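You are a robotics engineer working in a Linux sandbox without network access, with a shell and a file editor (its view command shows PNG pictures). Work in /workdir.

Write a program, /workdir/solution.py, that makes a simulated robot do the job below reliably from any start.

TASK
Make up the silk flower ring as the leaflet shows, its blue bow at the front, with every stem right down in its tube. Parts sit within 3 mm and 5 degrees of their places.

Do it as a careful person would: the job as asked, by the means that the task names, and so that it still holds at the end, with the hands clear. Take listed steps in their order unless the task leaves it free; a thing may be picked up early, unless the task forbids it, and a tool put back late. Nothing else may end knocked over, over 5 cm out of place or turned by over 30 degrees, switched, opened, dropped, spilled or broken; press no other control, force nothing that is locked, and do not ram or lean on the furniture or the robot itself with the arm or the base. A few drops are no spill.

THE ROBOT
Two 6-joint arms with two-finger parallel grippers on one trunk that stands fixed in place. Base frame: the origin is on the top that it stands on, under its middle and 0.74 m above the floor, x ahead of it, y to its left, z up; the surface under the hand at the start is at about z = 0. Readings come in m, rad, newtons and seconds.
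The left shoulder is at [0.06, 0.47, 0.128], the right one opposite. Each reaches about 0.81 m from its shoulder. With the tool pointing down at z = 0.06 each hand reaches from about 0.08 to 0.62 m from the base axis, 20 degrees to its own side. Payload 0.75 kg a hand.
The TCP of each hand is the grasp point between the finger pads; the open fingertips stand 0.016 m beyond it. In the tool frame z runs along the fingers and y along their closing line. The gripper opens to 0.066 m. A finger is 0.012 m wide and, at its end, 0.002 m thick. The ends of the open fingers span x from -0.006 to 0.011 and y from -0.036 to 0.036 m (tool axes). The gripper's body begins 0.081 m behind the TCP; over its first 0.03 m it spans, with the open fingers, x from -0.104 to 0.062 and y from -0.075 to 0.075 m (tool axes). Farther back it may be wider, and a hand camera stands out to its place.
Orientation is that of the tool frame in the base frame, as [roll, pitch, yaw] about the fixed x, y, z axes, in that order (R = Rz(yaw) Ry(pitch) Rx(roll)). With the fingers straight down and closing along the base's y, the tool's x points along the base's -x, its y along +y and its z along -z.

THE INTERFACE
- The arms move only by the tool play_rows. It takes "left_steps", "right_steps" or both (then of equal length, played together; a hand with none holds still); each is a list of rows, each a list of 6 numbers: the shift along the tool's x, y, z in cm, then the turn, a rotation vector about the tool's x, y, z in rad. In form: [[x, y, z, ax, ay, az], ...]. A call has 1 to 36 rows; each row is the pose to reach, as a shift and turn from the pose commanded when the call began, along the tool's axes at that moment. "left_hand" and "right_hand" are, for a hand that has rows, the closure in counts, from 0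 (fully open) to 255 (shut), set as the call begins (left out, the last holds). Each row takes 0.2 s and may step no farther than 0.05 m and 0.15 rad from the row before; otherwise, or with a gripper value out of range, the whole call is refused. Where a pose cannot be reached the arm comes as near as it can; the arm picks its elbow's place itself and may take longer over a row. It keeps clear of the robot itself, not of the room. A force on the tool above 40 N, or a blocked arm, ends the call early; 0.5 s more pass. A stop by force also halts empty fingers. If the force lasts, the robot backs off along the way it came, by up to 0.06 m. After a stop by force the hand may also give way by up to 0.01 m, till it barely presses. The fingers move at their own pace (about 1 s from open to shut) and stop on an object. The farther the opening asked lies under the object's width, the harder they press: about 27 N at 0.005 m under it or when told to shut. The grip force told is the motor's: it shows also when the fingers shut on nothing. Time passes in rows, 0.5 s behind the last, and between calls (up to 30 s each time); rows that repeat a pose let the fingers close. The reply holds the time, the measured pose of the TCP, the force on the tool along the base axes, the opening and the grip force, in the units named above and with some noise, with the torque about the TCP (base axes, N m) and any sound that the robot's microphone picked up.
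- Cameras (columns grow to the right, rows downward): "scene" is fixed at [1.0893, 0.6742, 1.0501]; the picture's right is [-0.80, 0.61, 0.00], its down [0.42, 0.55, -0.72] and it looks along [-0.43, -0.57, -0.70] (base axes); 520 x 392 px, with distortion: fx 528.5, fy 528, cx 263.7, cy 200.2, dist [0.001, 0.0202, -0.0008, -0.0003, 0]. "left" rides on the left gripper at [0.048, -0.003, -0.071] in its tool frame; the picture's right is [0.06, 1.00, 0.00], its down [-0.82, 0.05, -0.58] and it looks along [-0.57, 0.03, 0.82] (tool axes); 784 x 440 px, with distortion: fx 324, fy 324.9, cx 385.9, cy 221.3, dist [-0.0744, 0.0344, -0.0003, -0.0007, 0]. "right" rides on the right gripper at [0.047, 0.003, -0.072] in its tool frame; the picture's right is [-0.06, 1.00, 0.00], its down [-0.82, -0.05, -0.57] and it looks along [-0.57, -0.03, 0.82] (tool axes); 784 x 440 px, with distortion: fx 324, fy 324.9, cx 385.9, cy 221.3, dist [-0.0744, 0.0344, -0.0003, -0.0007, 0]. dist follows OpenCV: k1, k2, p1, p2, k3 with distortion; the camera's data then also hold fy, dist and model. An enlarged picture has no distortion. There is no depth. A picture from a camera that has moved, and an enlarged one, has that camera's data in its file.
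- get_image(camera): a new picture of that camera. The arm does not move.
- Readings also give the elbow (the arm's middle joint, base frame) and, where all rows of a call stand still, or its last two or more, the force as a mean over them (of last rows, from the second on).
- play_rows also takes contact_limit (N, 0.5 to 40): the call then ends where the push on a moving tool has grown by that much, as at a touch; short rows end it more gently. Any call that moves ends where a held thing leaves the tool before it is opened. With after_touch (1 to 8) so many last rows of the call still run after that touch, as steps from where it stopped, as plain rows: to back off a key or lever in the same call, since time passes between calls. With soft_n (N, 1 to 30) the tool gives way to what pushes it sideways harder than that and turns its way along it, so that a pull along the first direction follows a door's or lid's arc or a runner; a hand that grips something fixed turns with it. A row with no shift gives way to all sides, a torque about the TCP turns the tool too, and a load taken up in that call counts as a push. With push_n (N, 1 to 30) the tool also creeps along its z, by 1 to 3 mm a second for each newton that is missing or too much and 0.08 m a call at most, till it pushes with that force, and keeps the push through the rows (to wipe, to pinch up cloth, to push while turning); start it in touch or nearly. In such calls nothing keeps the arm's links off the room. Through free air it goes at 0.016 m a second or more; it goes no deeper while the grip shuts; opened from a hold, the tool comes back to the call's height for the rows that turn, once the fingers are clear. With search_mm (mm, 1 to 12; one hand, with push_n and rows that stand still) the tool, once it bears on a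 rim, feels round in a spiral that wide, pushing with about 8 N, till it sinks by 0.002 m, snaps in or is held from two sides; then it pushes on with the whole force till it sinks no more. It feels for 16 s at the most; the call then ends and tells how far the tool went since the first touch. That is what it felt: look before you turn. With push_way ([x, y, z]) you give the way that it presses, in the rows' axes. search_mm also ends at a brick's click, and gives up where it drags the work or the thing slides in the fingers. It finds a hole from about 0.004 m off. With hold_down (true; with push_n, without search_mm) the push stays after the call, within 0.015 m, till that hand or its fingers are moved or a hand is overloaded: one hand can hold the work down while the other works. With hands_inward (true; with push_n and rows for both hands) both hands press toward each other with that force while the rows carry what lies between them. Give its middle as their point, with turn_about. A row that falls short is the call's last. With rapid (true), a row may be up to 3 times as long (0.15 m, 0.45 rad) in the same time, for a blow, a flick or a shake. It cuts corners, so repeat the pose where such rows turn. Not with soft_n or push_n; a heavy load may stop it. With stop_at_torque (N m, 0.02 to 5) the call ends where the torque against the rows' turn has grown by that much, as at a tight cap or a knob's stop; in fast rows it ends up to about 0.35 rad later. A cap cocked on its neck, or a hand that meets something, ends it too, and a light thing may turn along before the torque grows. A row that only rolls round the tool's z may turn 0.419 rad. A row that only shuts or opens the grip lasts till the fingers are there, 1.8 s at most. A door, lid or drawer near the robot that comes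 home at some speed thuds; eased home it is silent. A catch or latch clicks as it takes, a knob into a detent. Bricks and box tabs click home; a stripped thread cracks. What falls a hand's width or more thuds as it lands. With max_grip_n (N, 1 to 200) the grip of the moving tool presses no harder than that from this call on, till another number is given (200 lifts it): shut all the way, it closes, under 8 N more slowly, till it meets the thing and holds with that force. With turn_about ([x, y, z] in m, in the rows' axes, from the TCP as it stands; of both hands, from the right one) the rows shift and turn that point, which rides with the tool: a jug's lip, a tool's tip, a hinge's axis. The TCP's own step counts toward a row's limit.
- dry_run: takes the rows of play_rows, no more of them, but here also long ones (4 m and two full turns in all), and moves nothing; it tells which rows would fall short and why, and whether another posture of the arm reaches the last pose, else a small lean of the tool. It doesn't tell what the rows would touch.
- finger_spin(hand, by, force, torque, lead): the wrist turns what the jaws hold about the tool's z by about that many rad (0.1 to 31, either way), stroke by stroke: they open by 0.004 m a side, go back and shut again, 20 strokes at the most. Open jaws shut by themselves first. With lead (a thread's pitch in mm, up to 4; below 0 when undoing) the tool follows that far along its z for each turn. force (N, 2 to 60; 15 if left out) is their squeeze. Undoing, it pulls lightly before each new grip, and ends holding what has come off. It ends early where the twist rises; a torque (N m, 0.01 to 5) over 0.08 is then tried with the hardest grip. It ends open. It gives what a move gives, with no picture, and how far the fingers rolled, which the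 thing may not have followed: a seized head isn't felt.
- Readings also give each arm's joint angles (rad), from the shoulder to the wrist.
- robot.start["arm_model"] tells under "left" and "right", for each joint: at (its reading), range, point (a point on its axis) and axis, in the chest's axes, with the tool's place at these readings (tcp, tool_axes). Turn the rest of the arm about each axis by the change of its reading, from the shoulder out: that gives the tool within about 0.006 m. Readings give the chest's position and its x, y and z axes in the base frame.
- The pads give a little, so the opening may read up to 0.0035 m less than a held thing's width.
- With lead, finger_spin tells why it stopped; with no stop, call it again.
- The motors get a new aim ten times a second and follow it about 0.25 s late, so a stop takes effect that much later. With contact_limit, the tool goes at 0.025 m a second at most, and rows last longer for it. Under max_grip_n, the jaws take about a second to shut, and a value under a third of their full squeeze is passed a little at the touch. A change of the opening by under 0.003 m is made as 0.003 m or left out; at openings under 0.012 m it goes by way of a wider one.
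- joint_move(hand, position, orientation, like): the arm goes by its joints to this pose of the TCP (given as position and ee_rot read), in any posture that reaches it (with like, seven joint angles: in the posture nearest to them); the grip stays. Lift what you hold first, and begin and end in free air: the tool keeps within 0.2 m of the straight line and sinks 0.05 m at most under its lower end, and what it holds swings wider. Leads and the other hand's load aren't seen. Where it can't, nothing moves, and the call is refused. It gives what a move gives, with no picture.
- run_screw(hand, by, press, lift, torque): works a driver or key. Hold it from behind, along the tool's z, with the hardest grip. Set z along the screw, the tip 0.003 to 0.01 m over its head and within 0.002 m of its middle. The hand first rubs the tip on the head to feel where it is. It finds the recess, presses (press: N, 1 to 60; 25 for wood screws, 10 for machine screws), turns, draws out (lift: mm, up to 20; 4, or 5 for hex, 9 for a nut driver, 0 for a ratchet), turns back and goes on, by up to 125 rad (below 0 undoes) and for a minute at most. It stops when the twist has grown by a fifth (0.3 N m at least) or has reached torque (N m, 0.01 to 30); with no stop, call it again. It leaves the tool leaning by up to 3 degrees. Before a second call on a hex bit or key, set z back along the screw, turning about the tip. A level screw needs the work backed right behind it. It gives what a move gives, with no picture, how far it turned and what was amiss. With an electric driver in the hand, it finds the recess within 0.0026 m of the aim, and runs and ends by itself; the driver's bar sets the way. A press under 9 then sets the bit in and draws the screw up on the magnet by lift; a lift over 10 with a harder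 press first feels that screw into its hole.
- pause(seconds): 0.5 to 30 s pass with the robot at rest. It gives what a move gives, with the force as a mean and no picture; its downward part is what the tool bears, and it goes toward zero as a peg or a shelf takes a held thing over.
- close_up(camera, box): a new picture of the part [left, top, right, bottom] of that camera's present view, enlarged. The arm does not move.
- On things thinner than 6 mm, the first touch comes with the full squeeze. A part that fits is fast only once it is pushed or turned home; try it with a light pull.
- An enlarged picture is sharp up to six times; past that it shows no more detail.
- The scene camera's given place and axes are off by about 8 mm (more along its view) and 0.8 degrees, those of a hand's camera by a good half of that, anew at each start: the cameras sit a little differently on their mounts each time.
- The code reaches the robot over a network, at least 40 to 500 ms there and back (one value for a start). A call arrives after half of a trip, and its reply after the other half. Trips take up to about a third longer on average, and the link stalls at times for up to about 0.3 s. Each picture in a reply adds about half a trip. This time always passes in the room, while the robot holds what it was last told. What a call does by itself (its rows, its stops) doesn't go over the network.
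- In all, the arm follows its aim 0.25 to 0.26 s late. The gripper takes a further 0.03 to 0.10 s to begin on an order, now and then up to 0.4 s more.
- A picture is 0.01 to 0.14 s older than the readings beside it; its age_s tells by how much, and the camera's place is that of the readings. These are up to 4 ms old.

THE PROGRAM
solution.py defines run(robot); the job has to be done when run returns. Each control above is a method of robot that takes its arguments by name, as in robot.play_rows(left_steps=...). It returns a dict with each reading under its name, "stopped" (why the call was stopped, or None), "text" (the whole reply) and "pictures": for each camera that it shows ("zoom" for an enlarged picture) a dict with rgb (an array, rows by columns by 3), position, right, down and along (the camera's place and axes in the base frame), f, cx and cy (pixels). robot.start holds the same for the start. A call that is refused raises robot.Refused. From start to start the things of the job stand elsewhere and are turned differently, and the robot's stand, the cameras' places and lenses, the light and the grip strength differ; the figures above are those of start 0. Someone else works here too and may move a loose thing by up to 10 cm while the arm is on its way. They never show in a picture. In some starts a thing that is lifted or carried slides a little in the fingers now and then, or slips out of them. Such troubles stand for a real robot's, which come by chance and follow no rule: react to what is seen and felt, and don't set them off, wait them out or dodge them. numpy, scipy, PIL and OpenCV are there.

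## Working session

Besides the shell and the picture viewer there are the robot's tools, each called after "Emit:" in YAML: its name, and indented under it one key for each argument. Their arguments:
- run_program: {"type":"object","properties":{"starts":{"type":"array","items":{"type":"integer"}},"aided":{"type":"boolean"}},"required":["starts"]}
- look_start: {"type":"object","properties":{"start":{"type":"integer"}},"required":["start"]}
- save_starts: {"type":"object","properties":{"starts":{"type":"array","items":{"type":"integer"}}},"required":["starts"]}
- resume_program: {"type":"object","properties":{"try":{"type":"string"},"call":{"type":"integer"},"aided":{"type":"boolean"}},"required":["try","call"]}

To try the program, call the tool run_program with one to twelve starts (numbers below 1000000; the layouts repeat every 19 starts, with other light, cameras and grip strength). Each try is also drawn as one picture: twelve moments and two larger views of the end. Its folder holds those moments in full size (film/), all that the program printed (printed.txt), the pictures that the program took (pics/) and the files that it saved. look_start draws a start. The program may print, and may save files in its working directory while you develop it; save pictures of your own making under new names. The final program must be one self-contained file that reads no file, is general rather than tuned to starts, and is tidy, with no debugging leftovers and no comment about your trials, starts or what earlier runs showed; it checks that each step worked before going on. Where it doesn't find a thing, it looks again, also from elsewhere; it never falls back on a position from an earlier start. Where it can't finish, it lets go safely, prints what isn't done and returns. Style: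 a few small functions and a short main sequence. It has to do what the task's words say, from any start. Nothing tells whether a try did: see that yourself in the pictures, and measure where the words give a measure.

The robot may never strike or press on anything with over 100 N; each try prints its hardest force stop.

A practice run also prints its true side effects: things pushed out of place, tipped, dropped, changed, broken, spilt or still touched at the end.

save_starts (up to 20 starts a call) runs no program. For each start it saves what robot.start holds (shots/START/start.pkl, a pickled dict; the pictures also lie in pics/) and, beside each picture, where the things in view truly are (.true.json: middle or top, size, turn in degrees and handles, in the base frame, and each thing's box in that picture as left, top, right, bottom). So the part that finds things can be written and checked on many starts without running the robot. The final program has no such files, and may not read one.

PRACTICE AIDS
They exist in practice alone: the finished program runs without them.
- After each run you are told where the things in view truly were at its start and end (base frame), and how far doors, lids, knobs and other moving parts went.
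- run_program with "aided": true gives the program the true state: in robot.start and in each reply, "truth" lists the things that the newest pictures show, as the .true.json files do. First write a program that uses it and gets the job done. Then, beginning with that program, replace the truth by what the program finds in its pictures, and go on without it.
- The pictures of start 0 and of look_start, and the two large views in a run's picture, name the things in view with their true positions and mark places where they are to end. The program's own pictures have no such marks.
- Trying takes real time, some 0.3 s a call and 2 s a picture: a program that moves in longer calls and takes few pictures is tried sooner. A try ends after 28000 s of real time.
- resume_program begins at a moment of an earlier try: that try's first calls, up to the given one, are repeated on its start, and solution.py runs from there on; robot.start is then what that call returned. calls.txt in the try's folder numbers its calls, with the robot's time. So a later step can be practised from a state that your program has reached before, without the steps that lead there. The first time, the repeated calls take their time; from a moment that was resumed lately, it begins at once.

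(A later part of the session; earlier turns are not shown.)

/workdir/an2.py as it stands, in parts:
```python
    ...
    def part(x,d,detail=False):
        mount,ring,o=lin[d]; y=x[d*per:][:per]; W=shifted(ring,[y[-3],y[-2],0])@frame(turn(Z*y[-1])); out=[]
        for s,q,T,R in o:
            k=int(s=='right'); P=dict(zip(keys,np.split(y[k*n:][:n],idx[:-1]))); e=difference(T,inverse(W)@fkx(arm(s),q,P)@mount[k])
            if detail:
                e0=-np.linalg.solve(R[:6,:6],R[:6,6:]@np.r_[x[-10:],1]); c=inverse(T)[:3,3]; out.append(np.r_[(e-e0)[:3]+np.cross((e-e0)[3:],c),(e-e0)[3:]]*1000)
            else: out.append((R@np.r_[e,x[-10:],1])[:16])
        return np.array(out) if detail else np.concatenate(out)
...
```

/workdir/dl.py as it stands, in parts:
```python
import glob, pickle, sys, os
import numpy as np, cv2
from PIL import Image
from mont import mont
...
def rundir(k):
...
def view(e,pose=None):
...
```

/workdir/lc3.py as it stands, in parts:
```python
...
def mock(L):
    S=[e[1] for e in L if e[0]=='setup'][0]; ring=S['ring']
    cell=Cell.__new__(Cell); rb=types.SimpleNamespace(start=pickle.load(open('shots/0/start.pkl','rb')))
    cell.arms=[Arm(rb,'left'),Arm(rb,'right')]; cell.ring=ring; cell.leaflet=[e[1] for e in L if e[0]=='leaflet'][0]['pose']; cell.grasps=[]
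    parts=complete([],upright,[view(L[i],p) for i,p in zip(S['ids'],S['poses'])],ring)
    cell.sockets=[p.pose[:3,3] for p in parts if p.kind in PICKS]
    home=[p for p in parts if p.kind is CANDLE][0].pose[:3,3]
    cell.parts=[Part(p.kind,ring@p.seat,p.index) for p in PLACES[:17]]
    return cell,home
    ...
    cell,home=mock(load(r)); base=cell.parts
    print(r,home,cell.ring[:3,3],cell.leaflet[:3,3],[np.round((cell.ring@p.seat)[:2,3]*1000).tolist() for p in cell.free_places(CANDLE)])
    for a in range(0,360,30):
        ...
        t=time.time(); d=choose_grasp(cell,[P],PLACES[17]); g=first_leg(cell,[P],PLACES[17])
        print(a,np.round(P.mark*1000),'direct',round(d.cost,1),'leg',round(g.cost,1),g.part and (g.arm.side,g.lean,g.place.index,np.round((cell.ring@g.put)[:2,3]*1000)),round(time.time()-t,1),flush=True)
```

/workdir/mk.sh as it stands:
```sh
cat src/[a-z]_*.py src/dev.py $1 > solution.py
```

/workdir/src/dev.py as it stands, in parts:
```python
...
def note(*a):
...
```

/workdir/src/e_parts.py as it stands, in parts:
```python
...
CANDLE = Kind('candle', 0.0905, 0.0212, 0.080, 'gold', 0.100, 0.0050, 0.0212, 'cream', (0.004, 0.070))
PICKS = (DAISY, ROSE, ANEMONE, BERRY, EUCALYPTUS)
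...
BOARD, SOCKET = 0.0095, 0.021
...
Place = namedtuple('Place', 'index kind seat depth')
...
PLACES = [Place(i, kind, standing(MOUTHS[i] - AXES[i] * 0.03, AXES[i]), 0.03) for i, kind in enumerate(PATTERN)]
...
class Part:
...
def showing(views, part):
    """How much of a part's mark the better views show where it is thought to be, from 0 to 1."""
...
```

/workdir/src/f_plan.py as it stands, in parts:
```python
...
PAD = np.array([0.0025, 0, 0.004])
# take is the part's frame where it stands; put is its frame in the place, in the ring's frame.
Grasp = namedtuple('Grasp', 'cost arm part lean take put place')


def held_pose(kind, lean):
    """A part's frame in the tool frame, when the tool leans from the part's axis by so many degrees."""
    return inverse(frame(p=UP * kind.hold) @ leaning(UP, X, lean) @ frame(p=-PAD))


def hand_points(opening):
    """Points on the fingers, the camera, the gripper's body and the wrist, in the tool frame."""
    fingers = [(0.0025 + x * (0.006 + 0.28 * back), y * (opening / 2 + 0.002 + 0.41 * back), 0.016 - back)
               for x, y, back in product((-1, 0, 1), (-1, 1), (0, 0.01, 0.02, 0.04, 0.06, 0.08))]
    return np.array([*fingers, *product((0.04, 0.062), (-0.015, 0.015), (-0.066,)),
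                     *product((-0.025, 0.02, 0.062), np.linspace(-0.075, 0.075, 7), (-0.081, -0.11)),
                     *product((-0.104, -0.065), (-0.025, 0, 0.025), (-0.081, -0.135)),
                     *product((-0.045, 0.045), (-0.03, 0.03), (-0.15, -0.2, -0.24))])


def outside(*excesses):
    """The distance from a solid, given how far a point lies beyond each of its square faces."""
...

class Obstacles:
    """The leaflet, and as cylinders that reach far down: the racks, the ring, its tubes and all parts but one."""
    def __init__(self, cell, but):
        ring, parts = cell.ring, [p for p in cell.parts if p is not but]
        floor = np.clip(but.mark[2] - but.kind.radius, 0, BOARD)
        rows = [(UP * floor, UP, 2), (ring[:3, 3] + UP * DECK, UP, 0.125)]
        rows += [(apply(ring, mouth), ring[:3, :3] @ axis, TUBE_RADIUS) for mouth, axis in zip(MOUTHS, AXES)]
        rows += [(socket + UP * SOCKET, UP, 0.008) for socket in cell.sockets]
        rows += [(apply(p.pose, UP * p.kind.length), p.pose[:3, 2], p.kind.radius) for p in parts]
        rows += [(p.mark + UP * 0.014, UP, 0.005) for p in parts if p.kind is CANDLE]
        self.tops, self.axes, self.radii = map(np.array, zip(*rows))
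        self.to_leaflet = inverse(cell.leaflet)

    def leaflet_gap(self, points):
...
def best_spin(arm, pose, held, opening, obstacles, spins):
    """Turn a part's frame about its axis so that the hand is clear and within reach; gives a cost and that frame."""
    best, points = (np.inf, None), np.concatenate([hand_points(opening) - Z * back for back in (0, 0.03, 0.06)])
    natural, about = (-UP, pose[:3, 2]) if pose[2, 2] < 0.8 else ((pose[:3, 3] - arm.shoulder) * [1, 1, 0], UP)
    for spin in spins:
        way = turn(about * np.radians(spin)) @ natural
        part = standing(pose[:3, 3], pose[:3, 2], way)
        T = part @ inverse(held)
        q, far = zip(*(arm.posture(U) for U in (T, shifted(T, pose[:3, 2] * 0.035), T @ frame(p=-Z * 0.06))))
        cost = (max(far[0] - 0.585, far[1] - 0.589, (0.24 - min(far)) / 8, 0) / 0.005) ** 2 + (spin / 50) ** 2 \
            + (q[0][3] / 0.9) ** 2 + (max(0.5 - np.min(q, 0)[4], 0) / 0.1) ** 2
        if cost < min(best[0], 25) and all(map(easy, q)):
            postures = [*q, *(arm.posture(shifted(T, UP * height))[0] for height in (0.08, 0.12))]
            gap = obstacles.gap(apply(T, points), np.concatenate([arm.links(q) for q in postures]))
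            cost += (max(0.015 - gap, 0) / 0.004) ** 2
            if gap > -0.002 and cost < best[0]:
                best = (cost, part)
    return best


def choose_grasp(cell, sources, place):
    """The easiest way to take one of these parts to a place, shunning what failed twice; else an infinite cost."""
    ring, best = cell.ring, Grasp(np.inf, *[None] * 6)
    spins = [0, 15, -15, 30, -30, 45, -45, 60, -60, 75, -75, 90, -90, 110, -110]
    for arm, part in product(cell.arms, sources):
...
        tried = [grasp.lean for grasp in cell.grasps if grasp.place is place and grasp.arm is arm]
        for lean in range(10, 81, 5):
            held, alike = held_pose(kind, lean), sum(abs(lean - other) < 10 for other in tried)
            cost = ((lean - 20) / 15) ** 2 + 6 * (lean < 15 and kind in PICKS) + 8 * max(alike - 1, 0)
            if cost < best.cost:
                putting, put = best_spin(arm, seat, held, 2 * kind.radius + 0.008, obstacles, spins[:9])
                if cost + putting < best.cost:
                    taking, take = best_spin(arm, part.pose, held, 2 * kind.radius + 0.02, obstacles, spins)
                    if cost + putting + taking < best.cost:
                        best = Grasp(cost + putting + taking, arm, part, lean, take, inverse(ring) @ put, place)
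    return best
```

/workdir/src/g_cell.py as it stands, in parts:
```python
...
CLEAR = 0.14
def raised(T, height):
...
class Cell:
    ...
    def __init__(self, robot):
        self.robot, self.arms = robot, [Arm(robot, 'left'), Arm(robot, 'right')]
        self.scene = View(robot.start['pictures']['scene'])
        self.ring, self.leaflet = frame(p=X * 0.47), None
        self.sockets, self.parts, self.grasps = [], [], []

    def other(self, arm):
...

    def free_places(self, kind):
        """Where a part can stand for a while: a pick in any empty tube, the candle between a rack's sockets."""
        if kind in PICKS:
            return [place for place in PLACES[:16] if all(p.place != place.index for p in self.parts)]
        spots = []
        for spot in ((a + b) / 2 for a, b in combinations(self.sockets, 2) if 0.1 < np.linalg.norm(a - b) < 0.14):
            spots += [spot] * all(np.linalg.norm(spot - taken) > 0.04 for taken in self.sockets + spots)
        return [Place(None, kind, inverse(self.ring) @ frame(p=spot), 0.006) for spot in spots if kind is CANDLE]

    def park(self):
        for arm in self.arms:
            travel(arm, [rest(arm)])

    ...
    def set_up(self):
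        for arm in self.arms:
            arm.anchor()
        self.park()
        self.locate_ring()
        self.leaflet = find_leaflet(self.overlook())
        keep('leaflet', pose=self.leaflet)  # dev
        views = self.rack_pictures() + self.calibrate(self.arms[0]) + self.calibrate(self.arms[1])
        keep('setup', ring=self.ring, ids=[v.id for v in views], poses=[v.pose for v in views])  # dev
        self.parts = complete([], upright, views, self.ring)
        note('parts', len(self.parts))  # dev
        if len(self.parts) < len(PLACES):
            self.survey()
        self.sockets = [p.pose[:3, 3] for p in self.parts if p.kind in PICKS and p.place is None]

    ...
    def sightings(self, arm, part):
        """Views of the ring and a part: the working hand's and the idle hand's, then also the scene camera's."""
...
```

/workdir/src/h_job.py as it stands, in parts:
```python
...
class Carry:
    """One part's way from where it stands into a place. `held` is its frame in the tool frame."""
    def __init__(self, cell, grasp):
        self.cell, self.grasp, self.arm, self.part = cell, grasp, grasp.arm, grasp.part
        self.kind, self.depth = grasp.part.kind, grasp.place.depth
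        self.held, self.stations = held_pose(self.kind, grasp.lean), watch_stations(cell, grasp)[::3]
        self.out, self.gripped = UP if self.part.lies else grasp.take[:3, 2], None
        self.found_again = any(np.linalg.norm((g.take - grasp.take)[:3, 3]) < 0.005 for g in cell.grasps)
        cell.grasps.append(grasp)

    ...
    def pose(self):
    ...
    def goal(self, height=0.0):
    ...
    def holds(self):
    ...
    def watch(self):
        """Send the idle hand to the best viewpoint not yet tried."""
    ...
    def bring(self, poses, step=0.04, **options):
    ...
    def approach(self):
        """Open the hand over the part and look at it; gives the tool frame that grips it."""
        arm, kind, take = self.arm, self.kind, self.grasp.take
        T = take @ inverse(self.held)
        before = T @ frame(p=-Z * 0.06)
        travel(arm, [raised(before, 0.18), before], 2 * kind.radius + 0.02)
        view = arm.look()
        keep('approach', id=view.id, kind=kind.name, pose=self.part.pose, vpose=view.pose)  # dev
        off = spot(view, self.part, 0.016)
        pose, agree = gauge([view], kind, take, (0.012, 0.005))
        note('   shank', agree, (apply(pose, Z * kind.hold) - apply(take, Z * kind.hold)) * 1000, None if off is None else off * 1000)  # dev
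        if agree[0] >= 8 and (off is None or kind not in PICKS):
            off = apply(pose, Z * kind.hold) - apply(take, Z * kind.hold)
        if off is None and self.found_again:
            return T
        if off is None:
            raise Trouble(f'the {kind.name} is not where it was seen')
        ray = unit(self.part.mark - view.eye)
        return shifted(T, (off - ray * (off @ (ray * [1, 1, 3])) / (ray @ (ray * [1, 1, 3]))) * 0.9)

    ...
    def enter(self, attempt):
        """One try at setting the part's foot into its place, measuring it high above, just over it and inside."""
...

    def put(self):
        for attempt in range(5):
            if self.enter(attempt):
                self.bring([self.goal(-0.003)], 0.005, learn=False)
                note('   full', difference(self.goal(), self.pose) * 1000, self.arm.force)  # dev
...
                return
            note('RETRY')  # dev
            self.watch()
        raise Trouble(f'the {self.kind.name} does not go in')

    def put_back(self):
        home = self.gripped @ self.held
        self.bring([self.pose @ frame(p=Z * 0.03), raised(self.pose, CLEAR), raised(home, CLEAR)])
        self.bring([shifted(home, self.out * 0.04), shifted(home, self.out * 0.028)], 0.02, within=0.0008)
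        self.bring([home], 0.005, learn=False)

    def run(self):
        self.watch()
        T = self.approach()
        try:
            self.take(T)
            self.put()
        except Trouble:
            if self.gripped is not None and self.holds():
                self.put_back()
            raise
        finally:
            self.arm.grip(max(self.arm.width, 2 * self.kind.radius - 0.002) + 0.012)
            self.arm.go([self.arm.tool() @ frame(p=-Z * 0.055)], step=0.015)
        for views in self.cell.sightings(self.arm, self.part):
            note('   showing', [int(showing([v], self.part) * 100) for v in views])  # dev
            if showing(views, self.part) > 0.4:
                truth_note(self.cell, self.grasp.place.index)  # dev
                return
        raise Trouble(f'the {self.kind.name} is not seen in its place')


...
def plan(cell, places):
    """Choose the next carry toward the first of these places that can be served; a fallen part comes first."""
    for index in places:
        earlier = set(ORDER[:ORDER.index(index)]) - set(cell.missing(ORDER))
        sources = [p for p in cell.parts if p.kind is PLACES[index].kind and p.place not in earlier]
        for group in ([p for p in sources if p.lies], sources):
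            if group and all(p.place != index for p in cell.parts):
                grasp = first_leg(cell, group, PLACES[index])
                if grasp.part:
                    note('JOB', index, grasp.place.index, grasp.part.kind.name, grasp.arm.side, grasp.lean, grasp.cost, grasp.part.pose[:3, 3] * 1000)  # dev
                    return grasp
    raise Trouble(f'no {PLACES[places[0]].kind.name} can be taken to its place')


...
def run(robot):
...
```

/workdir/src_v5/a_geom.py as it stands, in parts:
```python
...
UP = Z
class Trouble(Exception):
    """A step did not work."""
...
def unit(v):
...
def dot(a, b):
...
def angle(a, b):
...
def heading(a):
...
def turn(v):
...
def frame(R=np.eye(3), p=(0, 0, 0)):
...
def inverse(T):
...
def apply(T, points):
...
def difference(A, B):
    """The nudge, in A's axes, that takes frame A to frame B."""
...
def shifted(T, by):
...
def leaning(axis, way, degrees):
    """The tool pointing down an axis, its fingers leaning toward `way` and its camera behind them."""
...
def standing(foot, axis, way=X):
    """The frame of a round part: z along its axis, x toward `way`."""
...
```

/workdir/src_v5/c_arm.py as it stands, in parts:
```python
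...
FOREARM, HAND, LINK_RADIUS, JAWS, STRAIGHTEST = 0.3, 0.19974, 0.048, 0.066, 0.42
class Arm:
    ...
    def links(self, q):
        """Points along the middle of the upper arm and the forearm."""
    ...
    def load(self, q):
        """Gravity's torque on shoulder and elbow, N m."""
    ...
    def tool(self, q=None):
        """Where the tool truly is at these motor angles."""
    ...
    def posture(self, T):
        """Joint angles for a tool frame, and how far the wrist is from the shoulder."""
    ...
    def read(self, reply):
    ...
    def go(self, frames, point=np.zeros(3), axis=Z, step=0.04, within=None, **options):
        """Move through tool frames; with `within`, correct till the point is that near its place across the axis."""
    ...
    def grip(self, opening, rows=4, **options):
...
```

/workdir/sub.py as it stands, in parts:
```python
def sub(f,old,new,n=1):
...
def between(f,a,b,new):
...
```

```bash
cd /workdir; cat > lc4.py <<'EOF'
from lc3 import *
cell,home=mock(load(sys.argv[1])); base=cell.parts
for foot,ax in ((np.array([0.327,0.135,0.0212]),unit(np.array([-0.31,-0.95,0]))),(np.array([0.308,0.17,0.0212]),-X)):
  P=Part(CANDLE,standing(foot,ax,-UP)); cell.parts=base+[P]; ob=Obstacles(cell,P)
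  points=np.concatenate([hand_points(0.062) - Z * back for back in (0, 0.03, 0.06)])
  for arm in cell.arms:
    for lean in (60,80,90,100):
        for spin in (-30,-15,0,15,30):
            held=held_pose(CANDLE,lean); part=standing(foot,ax,turn(ax*np.radians(spin))@-UP); T=part@inverse(held)
            q,far=arm.posture(T); h=apply(T,points)
            to=h[:,None]-ob.tops; ab=dot(to,ob.axes); G=outside(ab[...,0],np.linalg.norm(to-ab*ob.axes,axis=2)-ob.radii)
            g=np.array([G.min(),ob.leaflet_gap(h),ob.leaflet_gap(arm.links(q))-LINK_RADIUS])*1000
            if g.min()>-25: print(arm.side,lean,spin,q[3:],round(far,2),np.round(g),G.min(0).argmin())
  print()
EOF
python3 lc4.py 020_start30015; python3 -c "
import pickle
S=pickle.load(open('/workdir/shots/0/start.pkl','rb'))
m=S['arm_model']['left']
print([j['range'] for j in (m['joints'] if isinstance(m,dict) else m)])"
```

```text
left 60 -30 [0.09 2.26 0.99] 0.61 [-20.  16.  11.] 45
left 60 -15 [0.2  1.96 0.86] 0.59 [-18.   8.  18.] 45
left 60 0 [0.33 1.69 0.68] 0.56 [-15.  -5.  15.] 45
left 80 -30 [-0.18  1.92  0.94] 0.58 [-13.  18.  65.] 45
left 80 -15 [-0.04  1.6   0.89] 0.55 [-17.  13.  67.] 45
left 80 0 [0.13 1.31 0.75] 0.51 [-11.  10.  54.] 45
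left 80 15 [0.36 1.07 0.52] 0.48 [ -2. -15.  29.] 45
left 90 -30 [-0.29  1.75  0.98] 0.56 [-14.  18.  89.] 45
left 90 -15 [-0.16  1.43  0.95] 0.53 [-15.  13.  87.] 45
left 90 0 [0.   1.13 0.84] 0.49 [-17.  10.  70.] 45
left 90 15 [0.25 0.86 0.62] 0.45 [  1. -10.  41.] 0
left 100 -30 [-0.42  1.59  1.04] 0.54 [-14.  18. 110.] 44
left 100 -15 [-0.3   1.28  1.05] 0.51 [ -2.  13. 104.] 45
left 100 0 [-0.17  0.97  0.99] 0.47 [-6. 10. 85.] 45
left 100 15 [0.07 0.67 0.8 ] 0.43 [ 0. -5. 52.] 0
right 60 -30 [0.86 0.84 2.44] 0.5 [-20.  16.  50.] 45
right 60 -15 [0.57 0.67 2.6 ] 0.49 [-18.   8.  51.] 45
right 60 0 [0.13 0.54 2.91] 0.48 [-15.  -5.  38.] 45
right 80 -30 [0.56 1.35 2.76] 0.57 [-13.  18.  24.] 45
right 80 -15 [0.31 1.22 2.86] 0.56 [-17.  13.  19.] 45
right 80 0 [0.02 1.14 3.01] 0.55 [-11.  10.  14.] 45
right 80 15 [-0.28  1.11 -3.09] 0.55 [ -2. -15.   3.] 45
right 90 -30 [0.51 1.72 2.9 ] 0.6 [-14.  18.  -2.] 45
right 90 -15 [0.26 1.58 2.93] 0.59 [-15.  13.  -3.] 45
right 90 0 [0.   1.49 3.03] 0.59 [-17.  10. -12.] 45
right 90 15 [-0.26  1.44 -3.13] 0.58 [  1. -10. -25.] 0
right 100 -30 [0.47 1.88 2.9 ] 0.64 [-14.  18.  -6.] 44
right 100 -15 [0.23 1.83 2.96] 0.63 [ -2.  13. -16.] 45

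left 60 30 [1.78 0.37 0.04] 0.23 [ -7. -10.  64.] 0
left 80 15 [0.08 0.48 1.97] 0.29 [  0. -19.  39.] 0
left 80 30 [-0.75  0.18  2.8 ] 0.25 [-6. -9. 81.] 0
left 90 0 [0.   0.89 2.07] 0.36 [  9. -22.  33.] 0
left 90 15 [-0.25  0.61  2.35] 0.31 [  1. -15.  59.] 0
left 90 30 [-0.88  0.43  3.03] 0.27 [-6. -9. 94.] 0
left 100 0 [-0.17  1.01  2.26] 0.37 [  8. -16.  61.] 0
left 100 15 [-0.43  0.79  2.58] 0.33 [  0. -11.  81.] 0
left 100 30 [-0.88  0.66  3.1 ] 0.29 [ -6.  -9. 108.] 0
Traceback (most recent call last):
  File "<string>", line 5, in <module>
    print([j['range'] for j in (m['joints'] if isinstance(m,dict) else m)])
                                ~^^^^^^^^^^
KeyError: 'joints'
```

```bash
cd /workdir; python3 - <<'EOF'
from sub import *
between('g_cell.py',"    def free_places(","    def park(",'''    def free_places(self, kind):
        """Where a part can wait: a pick in an empty tube, a fallen candle laid down on its own corner of the rack."""
        if kind in PICKS:
            return [place for place in PLACES[:16] if all(p.place != place.index for p in self.parts)]
        middles = [foot + UP * kind.radius for owner, foot in self.homes if owner is kind is CANDLE]
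        return [Place(None, kind, inverse(self.ring) @ standing(middle - axis * 0.05, axis, -UP), 0)
                for middle, axis in product(middles, heading(np.arange(12) * np.pi / 6))]

''')
sub('g_cell.py',"self.sockets, self.parts, self.grasps","self.homes, self.parts, self.grasps")
sub('g_cell.py',"self.sockets = [p.pose[:3, 3] for p in self.parts if p.kind in PICKS and p.place is None]","self.homes = [(p.kind, p.pose[:3, 3]) for p in self.parts if p.place is None and not p.lies]")
sub('f_plan.py',"rows += [(socket + UP * SOCKET, UP, 0.008) for socket in cell.sockets]","rows += [(foot + UP * SOCKET, UP, 0.008) for kind, foot in cell.homes if kind in PICKS]")
sub('f_plan.py',"'cost arm part lean take put place'","'cost arm part held take put place'")
between('f_plan.py',"def held_pose(","def hand_points(",'''def holds(place):
    """The ways to hold a part for a place, each as a cost and the part's frame in the tool frame."""
    kind = place.kind
    ways = [(((lean - 20) / 15) ** 2 + 6 * (lean < 15 and kind in PICKS), lean, kind.hold) for lean in range(10, 81, 5)]
    if place.seat[2, 2] < 0.5:
        ways = [(((lean - 90) / 20) ** 2 + ((height - 0.045) / 0.012) ** 2, lean, height)
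                for lean, height in product(range(60, 121, 15), (0.045, 0.03, 0.06, 0.015))]
    return [(cost, inverse(frame(p=UP * height) @ leaning(UP, X, lean) @ frame(p=-PAD))) for cost, lean, height in ways]


''')
between('f_plan.py',"        tried = [","    return best\n",'''        tried = [grasp.held for grasp in cell.grasps if grasp.place is place and grasp.arm is arm]
        for cost, held in holds(place):
            cost += 8 * max(sum(angle(held[:3, 2], other[:3, 2]) < 8 for other in tried) - 1, 0)
            if cost < best.cost:
                putting, put = best_spin(arm, seat, held, 2 * kind.radius + 0.008, obstacles, spins[:9])
                if cost + putting < best.cost:
                    taking, take = best_spin(arm, part.pose, held, 2 * kind.radius + 0.02, obstacles, spins)
                    if cost + putting + taking < best.cost:
                        best = Grasp(cost + putting + taking, arm, part, held, take, inverse(ring) @ put, place)
''')
sub('f_plan.py',"def holds(place)","def ways_to_hold(place)")
sub('f_plan.py',"in holds(place)","in ways_to_hold(place)")
sub('h_job.py',"held_pose(self.kind, grasp.lean), watch","grasp.held, watch")
sub('h_job.py',"grasp.arm.side, grasp.lean,","grasp.arm.side, round(angle(grasp.held[:3, 2], -Z)),")
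sub('h_job.py',"""            off = apply(pose, Z * kind.hold) - apply(take, Z * kind.hold)
""","""            off = apply((pose - take) @ inverse(self.held), PAD)
""")
between('h_job.py',"    def put(self):","    def run(self):",'''    def put(self):
        for attempt in range(5):
            if self.enter(attempt):
                self.bring([self.goal(-0.003)], 0.005, learn=False)
                note('   full', difference(self.goal(), self.pose) * 1000, self.arm.force)  # dev
                return
            note('RETRY')  # dev
            self.watch()
        raise Trouble(f'the {self.kind.name} does not go in')

    def set_down(self, pose):
        self.bring([raised(self.pose, CLEAR), raised(pose, CLEAR)])
        self.bring([shifted(pose, self.out * 0.04), shifted(pose, self.out * 0.028)], 0.02, within=0.0008)
        self.bring([pose], 0.005, learn=False)

''')
sub('h_job.py',"""            self.put()
        except Trouble:
            if self.gripped is not None and self.holds():
                self.put_back()
            raise
""","""            self.set_down(self.goal()) if self.grasp.place.index is None else self.put()
        except Trouble:
            if self.gripped is not None and self.holds():
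                self.bring([self.pose @ frame(p=Z * 0.03)])
                self.set_down(self.gripped @ self.held)
            raise
""")
sub('h_job.py',"""        for views in self.cell.sightings(self.arm, self.part):
            note('   showing'""","""        self.part.pose, self.part.place = self.goal(), self.grasp.place.index
        for views in self.cell.sightings(self.arm, self.part):
            note('   showing'""")
sub('h_job.py',"            if showing(views, self.part) > 0.4:","            if showing(views, self.part) > 0.4 or self.part.lies:")
s=open('lc3.py').read().replace("cell.sockets=[p.pose[:3,3] for p in parts if p.kind in PICKS]","cell.homes=[(p.kind,p.pose[:3,3]) for p in parts]").replace(",[np.round((cell.ring@p.seat)[:2,3]*1000).tolist() for p in cell.free_places(CANDLE)]","").replace("g.lean,g.place.index,np.round((cell.ring@g.put)[:2,3]*1000)","round(angle(g.held[:3,2],-Z)),round(apply(inverse(g.held),PAD)[2]*1000),g.place.index,(cell.ring@g.put)[:2,2]")
open('lc3.py','w').write(s)
EOF
sed -n '/^def choose_grasp/,$p' src/f_plan.py; (python3 lc3.py 020_start30015 > o1.txt & python3 lc3.py 020_start30004 > o2.txt; wait); cat o1.txt o2.txt
```

```text
def choose_grasp(cell, sources, place):
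    """The easiest way to take one of these parts to a place, shunning what failed twice; else an infinite cost."""
    ring, best = cell.ring, Grasp(np.inf, *[None] * 6)
    spins = [0, 15, -15, 30, -30, 45, -45, 60, -60, 75, -75, 90, -90, 110, -110]
    for arm, part in product(cell.arms, sources):
        kind, obstacles, seat = part.kind, Obstacles(cell, part), ring @ place.seat
        tried = [grasp.held for grasp in cell.grasps if grasp.place is place and grasp.arm is arm]
        for cost, held in ways_to_hold(place):
            cost += 8 * max(sum(angle(held[:3, 2], other[:3, 2]) < 8 for other in tried) - 1, 0)
            if cost < best.cost:
                putting, put = best_spin(arm, seat, held, 2 * kind.radius + 0.008, obstacles, spins[:9])
                if cost + putting < best.cost:
                    taking, take = best_spin(arm, part.pose, held, 2 * kind.radius + 0.02, obstacles, spins)
                    if cost + putting + taking < best.cost:
                        best = Grasp(cost + putting + taking, arm, part, held, take, inverse(ring) @ put, place)
    return best
020_start30015 [0.34 0.17 0.01] [ 0.47 -0.05  0.  ] [ 0.19 -0.06  0.13]
0 [475. 186.  31.] direct inf leg 5.4 ('left', 90, 30, None, array([1., 0.])) 10.2
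30 [433. 250.  31.] direct 16.1 leg 16.1 ('left', 45, 80, 17, array([0., 0.])) 9.1
60 [399. 291.  31.] direct 16.6 leg 16.6 ('left', 45, 80, 17, array([0., 0.])) 10.2
90 [349. 299.  31.] direct 17.3 leg 17.3 ('left', 45, 80, 17, array([0., 0.])) 7.7
120 [271. 279.  21.] direct 27.3 leg 27.3 ('left', 45, 80, 17, array([0., 0.])) 8.8
150 [245. 237.  21.] direct 24.1 leg 24.1 ('left', 50, 80, 17, array([0., 0.])) 8.0
180 [208. 170.  21.] direct inf leg 10.9 ('left', 105, 15, None, array([0., 1.])) 9.6
210 impossible
240 [296.  40.  21.] direct inf leg 2.1 ('left', 90, 45, None, array([0., 1.])) 8.8
270 [338.  52.  21.] direct inf leg 3.8 ('left', 105, 45, None, array([1., 0.])) 8.1
300 impossible
330 [483. 121.  31.] direct inf leg inf None 8.2
020_start30004 [0.41 0.15 0.01] [ 0.49 -0.06  0.  ] [ 0.23 -0.1   0.13]
0 [545. 166.  31.] direct inf leg 4.1 ('left', 90, 45, None, array([0.87, 0.5 ])) 9.2
30 [503. 230.  31.] direct 19.6 leg 19.6 ('left', 50, 80, 17, array([0., 0.])) 7.0
60 [469. 271.  31.] direct 24.1 leg 24.1 ('left', 45, 80, 17, array([0., 0.])) 6.8
90 [419. 279.  31.] direct 15.5 leg 15.5 ('left', 45, 80, 17, array([0., 0.])) 7.7
120 [341. 259.  21.] direct 19.2 leg 19.2 ('left', 45, 80, 17, array([0., 0.])) 6.6
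150 [315. 217.  21.] direct 23.6 leg 23.6 ('left', 45, 80, 17, array([0., 0.])) 7.6
180 [278. 150.  21.] direct inf leg 3.2 ('left', 90, 45, None, array([0., 1.])) 7.5
210 impossible
240 [311.  17.  21.] direct inf leg 7.8 ('left', 90, 30, None, array([0., 1.])) 8.2
270 impossible
300 impossible
330 [553. 101.  31.] direct inf leg 7.5 ('left', 105, 45, None, array([-0.5 , -0.87])) 7.0
```

```bash
cd /workdir; cat drop.py; cat > dropc.py <<'EOF'

# dev: let go of the candle on its way up
_bring = Carry.bring
DROPS = []
def _b(self, poses, step=0.04, **options):
    if self.kind is CANDLE and len(poses) == 2 and not DROPS and self.gripped is not None:
        DROPS.append(1)
        rng = np.random.default_rng(int(abs(self.arm.angles).sum() * 1e4))
        T = shifted(self.arm.tool(), np.r_[rng.normal(0, 0.008, 2), rng.uniform(0.02, 0.06)])
        T = T @ frame(turn(rng.normal(0, 0.22, 3)))
        self.arm.go([T]); self.arm.grip(0.06, 4); self.arm.grip(0.0, 7)
        note('DROPPED')
        poses = [self.pose]
    return _bring(self, poses, step, **options)
Carry.bring = _b
EOF
sh mk.sh dropc.py; python3 -c "import solution"
```

```text
_enter = Carry.enter
COUNT = [0]
def enter(self, attempt):
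    if attempt == 0:
        COUNT[0] += 1
        seed = int(abs(self.cell.robot.start['left_position'][0]) * 1e4) % 3
        plan_ = [{3: 0, 12: 1}, {6: 1, 13: 0}, {4: 2, 15: 0}][seed]
        if COUNT[0] in plan_:
            how = plan_[COUNT[0]]
            note('FORCED', how, self.kind.name)
            if how == 1: self.bring([raised(self.pose, 0.08)])
            if how == 2: self.bring([raised(self.pose, CLEAR), raised(self.goal(self.depth + 0.014), CLEAR), shifted(self.goal(self.depth + 0.04), X * 0.01)])
            self.arm.grip(self.arm.width + 0.014, 6)
            self.arm.grip(0.0, 7)
    return _enter(self, attempt)
Carry.enter = enter
```

Emit:
run_program:
  starts: [30001,30002,30003,30005,30008,30009]
  aided: true

```text
start 30001: the program ran to its end; ended at 1029 s after 578 calls; force stops 0; side effects: none; picture: runs/021_start30001/film.png
truly, at the start (base frame, m): flower ring base middle [0.487, -0.066, 0.027], turned 92.0 degrees; silk daisy pick middle [0.482, -0.346, 0.05], turned 86.0 degrees; silk rose pick middle [0.565, 0.156, 0.054], turned 90.0 degrees; silk anemone pick middle [0.471, 0.31, 0.052], turned 90.0 degrees; silk rose pick middle [0.473, -0.423, 0.054], turned 86.0 degrees; silk daisy pick middle [0.397, -0.262, 0.05], turned 86.0 degrees; silk rose pick middle [0.472, 0.236, 0.054], turned 90.0 degrees; silk anemone pick middle [0.57, -0.348, 0.052], turned 86.0 degrees; silk rose pick middle [0.392, -0.341, 0.054], turned 86.0 degrees; eucalyptus sprig middle [0.471, 0.154, 0.054], turned 90.0 degrees; berry sprig middle [0.568, -0.428, 0.055], turned 86.0 degrees; eucalyptus sprig middle [0.384, -0.417, 0.054], turned 86.0 degrees; berry sprig middle [0.565, 0.312, 0.055], turned 90.0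 degrees; eucalyptus sprig middle [0.381, 0.311, 0.054], turned 90.0 degrees; berry sprig middle [0.487, -0.269, 0.055], turned 86.0 degrees; eucalyptus sprig middle [0.561, 0.232, 0.054], turned 90.0 degrees
truly, at the end (base frame, m): flower ring base middle [0.487, -0.066, 0.027], turned 92.0 degrees; silk daisy pick middle [0.412, -0.069, 0.061], turned 165.0 degrees; silk rose pick middle [0.431, -0.016, 0.065], turned 84.0 degrees; silk anemone pick middle [0.484, 0.007, 0.063], turned 109.0 degrees; silk rose pick middle [0.539, -0.117, 0.065], turned 118.0 degrees; silk daisy pick middle [0.558, -0.065, 0.061], turned 65.0 degrees; silk rose pick middle [0.535, -0.013, 0.065], turned 105.0 degrees; silk anemone pick middle [0.488, -0.14, 0.063], turned 81.0 degrees; silk rose pick middle [0.436, -0.119, 0.065], turned 125.0 degrees; eucalyptus sprig middle [0.442, -0.179, 0.064], turned -9.0 degrees; berry sprig middle [0.534, -0.177, 0.065], turned 102.0 degrees; eucalyptus sprig middle [0.597, -0.109, 0.064], turned 139.0 degrees; berry sprig middle [0.595, -0.017, 0.065], turned 134.0 degrees; eucalyptus sprig middle [0.372, -0.024, 0.064], turned 47.0 degrees; berry sprig middle [0.374, -0.116, 0.065], turned 124.0 degrees; eucalyptus sprig middle [0.528, 0.046, 0.064], turned 82.0 degrees
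Looking again: the candle is not between the fingers
The flower ring is made up.

start 30002: the program ran to its end; ended at 1228 s after 635 calls; force stops 0; side effects: none; picture: runs/021_start30002/film.png
truly, at the start (base frame, m): flower ring base middle [0.467, -0.048, 0.027], turned 100.0 degrees; silk daisy pick middle [0.485, -0.356, 0.05], turned 87.0 degrees; silk rose pick middle [0.516, 0.162, 0.054], turned 81.0 degrees; silk anemone pick middle [0.448, 0.329, 0.052], turned 81.0 degrees; silk rose pick middle [0.478, -0.433, 0.054], turned 87.0 degrees; silk daisy pick middle [0.399, -0.273, 0.05], turned 87.0 degrees; silk rose pick middle [0.437, 0.255, 0.054], turned 81.0 degrees; silk anemone pick middle [0.573, -0.357, 0.052], turned 87.0 degrees; silk rose pick middle [0.395, -0.351, 0.054], turned 87.0 degrees; eucalyptus sprig middle [0.423, 0.175, 0.054], turned 81.0 degrees; berry sprig middle [0.572, -0.436, 0.055], turned 87.0 degrees; eucalyptus sprig middle [0.388, -0.428, 0.054], turned 87.0 degrees; berry sprig middle [0.541, 0.316, 0.055], turned 81.0 degrees; eucalyptus sprig middle [0.359, 0.344, 0.054], turned 81.0 degrees; berry sprig middle [0.489, -0.278, 0.055], turned 87.0 degrees; eucalyptus sprig middle [0.524, 0.238, 0.054], turned 81.0 degrees
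truly, at the end (base frame, m): flower ring base middle [0.467, -0.049, 0.027], turned 100.0 degrees; silk daisy pick middle [0.537, -0.036, 0.061], turned 126.0 degrees; silk rose pick middle [0.507, 0.009, 0.065], turned 39.0 degrees; silk anemone pick middle [0.452, 0.022, 0.063], turned 113.0 degrees; silk rose pick middle [0.525, -0.09, 0.065], turned 136.0 degrees; silk daisy pick middle [0.391, -0.062, 0.061], turned 154.0 degrees; silk rose pick middle [0.405, -0.007, 0.065], turned 73.0 degrees; silk anemone pick middle [0.477, -0.121, 0.063], turned 101.0 degrees; silk rose pick middle [0.424, -0.108, 0.065], turned 123.0 degrees; eucalyptus sprig middle [0.438, -0.167, 0.064], turned -23.0 degrees; berry sprig middle [0.529, -0.151, 0.065], turned 92.0 degrees; eucalyptus sprig middle [0.582, -0.075, 0.064], turned 139.0 degrees; berry sprig middle [0.566, 0.016, 0.065], turned 110.0 degrees; eucalyptus sprig middle [0.347, -0.023, 0.064], turned 34.0 degrees; berry sprig middle [0.363, -0.114, 0.065], turned 99.0 degrees; eucalyptus sprig middle [0.49, 0.068, 0.064], turned 78.0 degrees
Looking again: the candle is not between the fingers
The flower ring is made up.

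start 30003: the program ran to its end; ended at 1696 s after 741 calls; force stops 0; side effects: posy ring leaflet is still touched; picture: runs/021_start30003/film.png
truly, at the start (base frame, m): flower ring base middle [0.441, -0.057, 0.027], turned 90.0 degrees; silk daisy pick middle [0.464, -0.337, 0.05], turned 87.0 degrees; silk rose pick middle [0.56, 0.16, 0.054], turned 97.0 degrees; silk anemone pick middle [0.447, 0.3, 0.052], turned 97.0 degrees; silk rose pick middle [0.457, -0.414, 0.054], turned 87.0 degrees; silk daisy pick middle [0.378, -0.255, 0.05], turned 87.0 degrees; silk rose pick middle [0.457, 0.226, 0.054], turned 97.0 degrees; silk anemone pick middle [0.552, -0.338, 0.052], turned 87.0 degrees; silk rose pick middle [0.374, -0.333, 0.054], turned 87.0 degrees; eucalyptus sprig middle [0.467, 0.145, 0.054], turned 97.0 degrees; berry sprig middle [0.551, -0.417, 0.055], turned 87.0 degrees; eucalyptus sprig middle [0.367, -0.409, 0.054], turned 87.0 degrees; berry sprig middle [0.54, 0.314, 0.055], turned 97.0 degrees; eucalyptus sprig middle [0.357, 0.289, 0.054], turned 97.0 degrees; berry sprig middle [0.468, -0.259, 0.055], turned 87.0 degrees; eucalyptus sprig middle [0.546, 0.235, 0.054], turned 97.0 degrees
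truly, at the end (base frame, m): flower ring base middle [0.527, -0.074, 0.027], turned 93.0 degrees; silk daisy pick middle [0.452, -0.078, 0.061], turned 157.0 degrees; silk rose pick middle [0.575, -0.02, 0.065], turned 101.0 degrees; silk anemone pick middle [0.522, -0.001, 0.063], turned 120.0 degrees; silk rose pick middle [0.58, -0.124, 0.065], turned 124.0 degrees; silk daisy pick middle [0.598, -0.071, 0.061], turned 82.0 degrees; silk rose pick middle [0.469, -0.024, 0.065], turned 81.0 degrees; silk anemone pick middle [0.529, -0.147, 0.063], turned 87.0 degrees; silk rose pick middle [0.477, -0.128, 0.065], turned 102.0 degrees; eucalyptus sprig middle [0.565, 0.039, 0.064], turned 107.0 degrees; berry sprig middle [0.415, -0.126, 0.065], turned 180.0 degrees; eucalyptus sprig middle [0.637, -0.115, 0.064], turned 124.0 degrees; berry sprig middle [0.633, -0.023, 0.065], turned 125.0 degrees; eucalyptus sprig middle [0.41, -0.032, 0.068], turned 144.0 degrees; berry sprig middle [0.576, -0.184, 0.065], turned 79.0 degrees; eucalyptus sprig middle [0.483, -0.188, 0.064], turned -30.0 degrees
Looking again: the candle is not between the fingers
Looking again: stopped in row 9 (left hand): the arm was blocked (hand on something outside); the commanded pose is now the measured one
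Looking again: stopped in row 14 (left hand): the arm was blocked (hand on something outside); the commanded pose is now the measured one
The flower ring is made up.

start 30005: the program ran to its end; ended at 1280 s after 664 calls; force stops 0; side effects: none; picture: runs/021_start30005/film.png
truly, at the start (base frame, m): flower ring base middle [0.494, -0.038, 0.027], turned 89.0 degrees; silk daisy pick middle [0.473, -0.36, 0.05], turned 90.0 degrees; silk rose pick middle [0.571, 0.152, 0.054], turned 90.0 degrees; silk anemone pick middle [0.477, 0.306, 0.052], turned 90.0 degrees; silk rose pick middle [0.47, -0.437, 0.054], turned 90.0 degrees; silk daisy pick middle [0.383, -0.282, 0.05], turned 90.0 degrees; silk rose pick middle [0.478, 0.232, 0.054], turned 90.0 degrees; silk anemone pick middle [0.562, -0.357, 0.052], turned 90.0 degrees; silk rose pick middle [0.383, -0.36, 0.054], turned 90.0 degrees; eucalyptus sprig middle [0.477, 0.15, 0.054], turned 90.0 degrees; berry sprig middle [0.564, -0.436, 0.055], turned 90.0 degrees; eucalyptus sprig middle [0.38, -0.437, 0.054], turned 90.0 degrees; berry sprig middle [0.571, 0.308, 0.055], turned 90.0 degrees; eucalyptus sprig middle [0.386, 0.307, 0.054], turned 90.0 degrees; berry sprig middle [0.473, -0.282, 0.055], turned 90.0 degrees; eucalyptus sprig middle [0.566, 0.229, 0.054], turned 90.0 degrees
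truly, at the end (base frame, m): flower ring base middle [0.494, -0.038, 0.027], turned 89.0 degrees; silk daisy pick middle [0.419, -0.035, 0.061], turned 171.0 degrees; silk rose pick middle [0.545, 0.012, 0.065], turned 110.0 degrees; silk anemone pick middle [0.493, 0.037, 0.063], turned 112.0 degrees; silk rose pick middle [0.543, -0.09, 0.065], turned 124.0 degrees; silk daisy pick middle [0.565, -0.04, 0.061], turned 131.0 degrees; silk rose pick middle [0.441, 0.016, 0.065], turned 84.0 degrees; silk anemone pick middle [0.491, -0.111, 0.063], turned 72.0 degrees; silk rose pick middle [0.44, -0.087, 0.065], turned 132.0 degrees; eucalyptus sprig middle [0.382, 0.011, 0.064], turned 74.0 degrees; berry sprig middle [0.379, -0.082, 0.065], turned 144.0 degrees; eucalyptus sprig middle [0.602, -0.086, 0.064], turned 153.0 degrees; berry sprig middle [0.604, 0.006, 0.065], turned 138.0 degrees; eucalyptus sprig middle [0.443, -0.148, 0.064], turned 3.0 degrees; berry sprig middle [0.536, -0.15, 0.065], turned 89.0 degrees; eucalyptus sprig middle [0.54, 0.072, 0.064], turned 92.0 degrees
Looking again: the candle is not between the fingers
Looking again: the candle is not between the fingers
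The flower ring is made up.

start 30008: the program ran to its end; ended at 1123 s after 583 calls; force stops 0; side effects: none; picture: runs/021_start30008/film.png
truly, at the start (base frame, m): flower ring base middle [0.49, -0.035, 0.027], turned 94.0 degrees; silk daisy pick middle [0.46, -0.359, 0.05], turned 89.0 degrees; silk rose pick middle [0.538, 0.18, 0.054], turned 95.0 degrees; silk anemone pick middle [0.431, 0.325, 0.052], turned 95.0 degrees; silk rose pick middle [0.455, -0.436, 0.054], turned 89.0 degrees; silk daisy pick middle [0.372, -0.279, 0.05], turned 89.0 degrees; silk rose pick middle [0.438, 0.251, 0.054], turned 95.0 degrees; silk anemone pick middle [0.548, -0.357, 0.052], turned 89.0 degrees; silk rose pick middle [0.37, -0.357, 0.054], turned 89.0 degrees; eucalyptus sprig middle [0.444, 0.17, 0.054], turned 95.0 degrees; berry sprig middle [0.549, -0.436, 0.055], turned 89.0 degrees; eucalyptus sprig middle [0.365, -0.434, 0.054], turned 89.0 degrees; berry sprig middle [0.525, 0.335, 0.055], turned 95.0 degrees; eucalyptus sprig middle [0.341, 0.318, 0.054], turned 95.0 degrees; berry sprig middle [0.462, -0.281, 0.055], turned 89.0 degrees; eucalyptus sprig middle [0.527, 0.255, 0.054], turned 95.0 degrees
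truly, at the end (base frame, m): flower ring base middle [0.49, -0.035, 0.027], turned 94.0 degrees; silk daisy pick middle [0.562, -0.029, 0.061], turned 129.0 degrees; silk rose pick middle [0.536, 0.019, 0.065], turned 97.0 degrees; silk anemone pick middle [0.482, 0.037, 0.063], turned 115.0 degrees; silk rose pick middle [0.543, -0.083, 0.065], turned 122.0 degrees; silk daisy pick middle [0.415, -0.039, 0.061], turned 153.0 degrees; silk rose pick middle [0.433, 0.012, 0.065], turned 74.0 degrees; silk anemone pick middle [0.494, -0.107, 0.063], turned 101.0 degrees; silk rose pick middle [0.439, -0.09, 0.065], turned 129.0 degrees; eucalyptus sprig middle [0.45, -0.149, 0.064], turned 1.0 degrees; berry sprig middle [0.542, -0.143, 0.065], turned 105.0 degrees; eucalyptus sprig middle [0.602, -0.073, 0.064], turned 74.0 degrees; berry sprig middle [0.596, 0.019, 0.065], turned 139.0 degrees; eucalyptus sprig middle [0.374, 0.003, 0.064], turned 57.0 degrees; berry sprig middle [0.38, -0.089, 0.065], turned 110.0 degrees; eucalyptus sprig middle [0.526, 0.079, 0.064], turned 95.0 degrees
Looking again: the candle is not between the fingers
The flower ring is made up.

start 30009: the program ran to its end; ended at 1795 s after 914 calls; force stops 0; side effects: none; picture: runs/021_start30009/film.png
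truly, at the start (base frame, m): flower ring base middle [0.457, -0.033, 0.027], turned 86.0 degrees; silk daisy pick middle [0.476, -0.356, 0.05], turned 92.0 degrees; silk rose pick middle [0.546, 0.168, 0.054], turned 86.0 degrees; silk anemone pick middle [0.463, 0.328, 0.052], turned 86.0 degrees; silk rose pick middle [0.476, -0.433, 0.054], turned 92.0 degrees; silk daisy pick middle [0.383, -0.282, 0.05], turned 92.0 degrees; silk rose pick middle [0.459, 0.254, 0.054], turned 86.0 degrees; silk anemone pick middle [0.564, -0.349, 0.052], turned 92.0 degrees; silk rose pick middle [0.386, -0.36, 0.054], turned 92.0 degrees; eucalyptus sprig middle [0.452, 0.172, 0.054], turned 86.0 degrees; berry sprig middle [0.57, -0.428, 0.055], turned 92.0 degrees; eucalyptus sprig middle [0.386, -0.437, 0.054], turned 92.0 degrees; berry sprig middle [0.556, 0.324, 0.055], turned 86.0 degrees; eucalyptus sprig middle [0.373, 0.334, 0.054], turned 86.0 degrees; berry sprig middle [0.473, -0.279, 0.055], turned 92.0 degrees; eucalyptus sprig middle [0.547, 0.245, 0.054], turned 86.0 degrees
truly, at the end (base frame, m): flower ring base middle [0.457, -0.033, 0.027], turned 86.0 degrees; silk daisy pick middle [0.528, -0.039, 0.061], turned 134.0 degrees; silk rose pick middle [0.511, 0.014, 0.065], turned 102.0 degrees; silk anemone pick middle [0.461, 0.04, 0.063], turned 104.0 degrees; silk rose pick middle [0.504, -0.088, 0.065], turned 127.0 degrees; silk daisy pick middle [0.382, -0.029, 0.061], turned 146.0 degrees; silk rose pick middle [0.408, 0.022, 0.065], turned 78.0 degrees; silk anemone pick middle [0.451, -0.107, 0.063], turned 73.0 degrees; silk rose pick middle [0.401, -0.081, 0.065], turned 137.0 degrees; eucalyptus sprig middle [0.347, 0.02, 0.064],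 turned 37.0 degrees; berry sprig middle [0.494, -0.148, 0.065], turned 110.0 degrees; eucalyptus sprig middle [0.563, -0.086, 0.064], turned 141.0 degrees; berry sprig middle [0.569, 0.006, 0.065], turned 105.0 degrees; eucalyptus sprig middle [0.402, -0.141, 0.064], turned 100.0 degrees; berry sprig middle [0.34, -0.072, 0.065], turned 165.0 degrees; eucalyptus sprig middle [0.508, 0.074, 0.064], turned 84.0 degrees
Looking again: the candle is not between the fingers
Looking again: the candle is not where it was seen
Looking again: no candle can be taken to its place
Looking again: no candle can be taken to its place
Looking again: the candle is not where it was seen
Looking again: no candle can be taken to its place
Giving up: a step of the leaflet cannot be finished
Not in place: candle (place 17)
```

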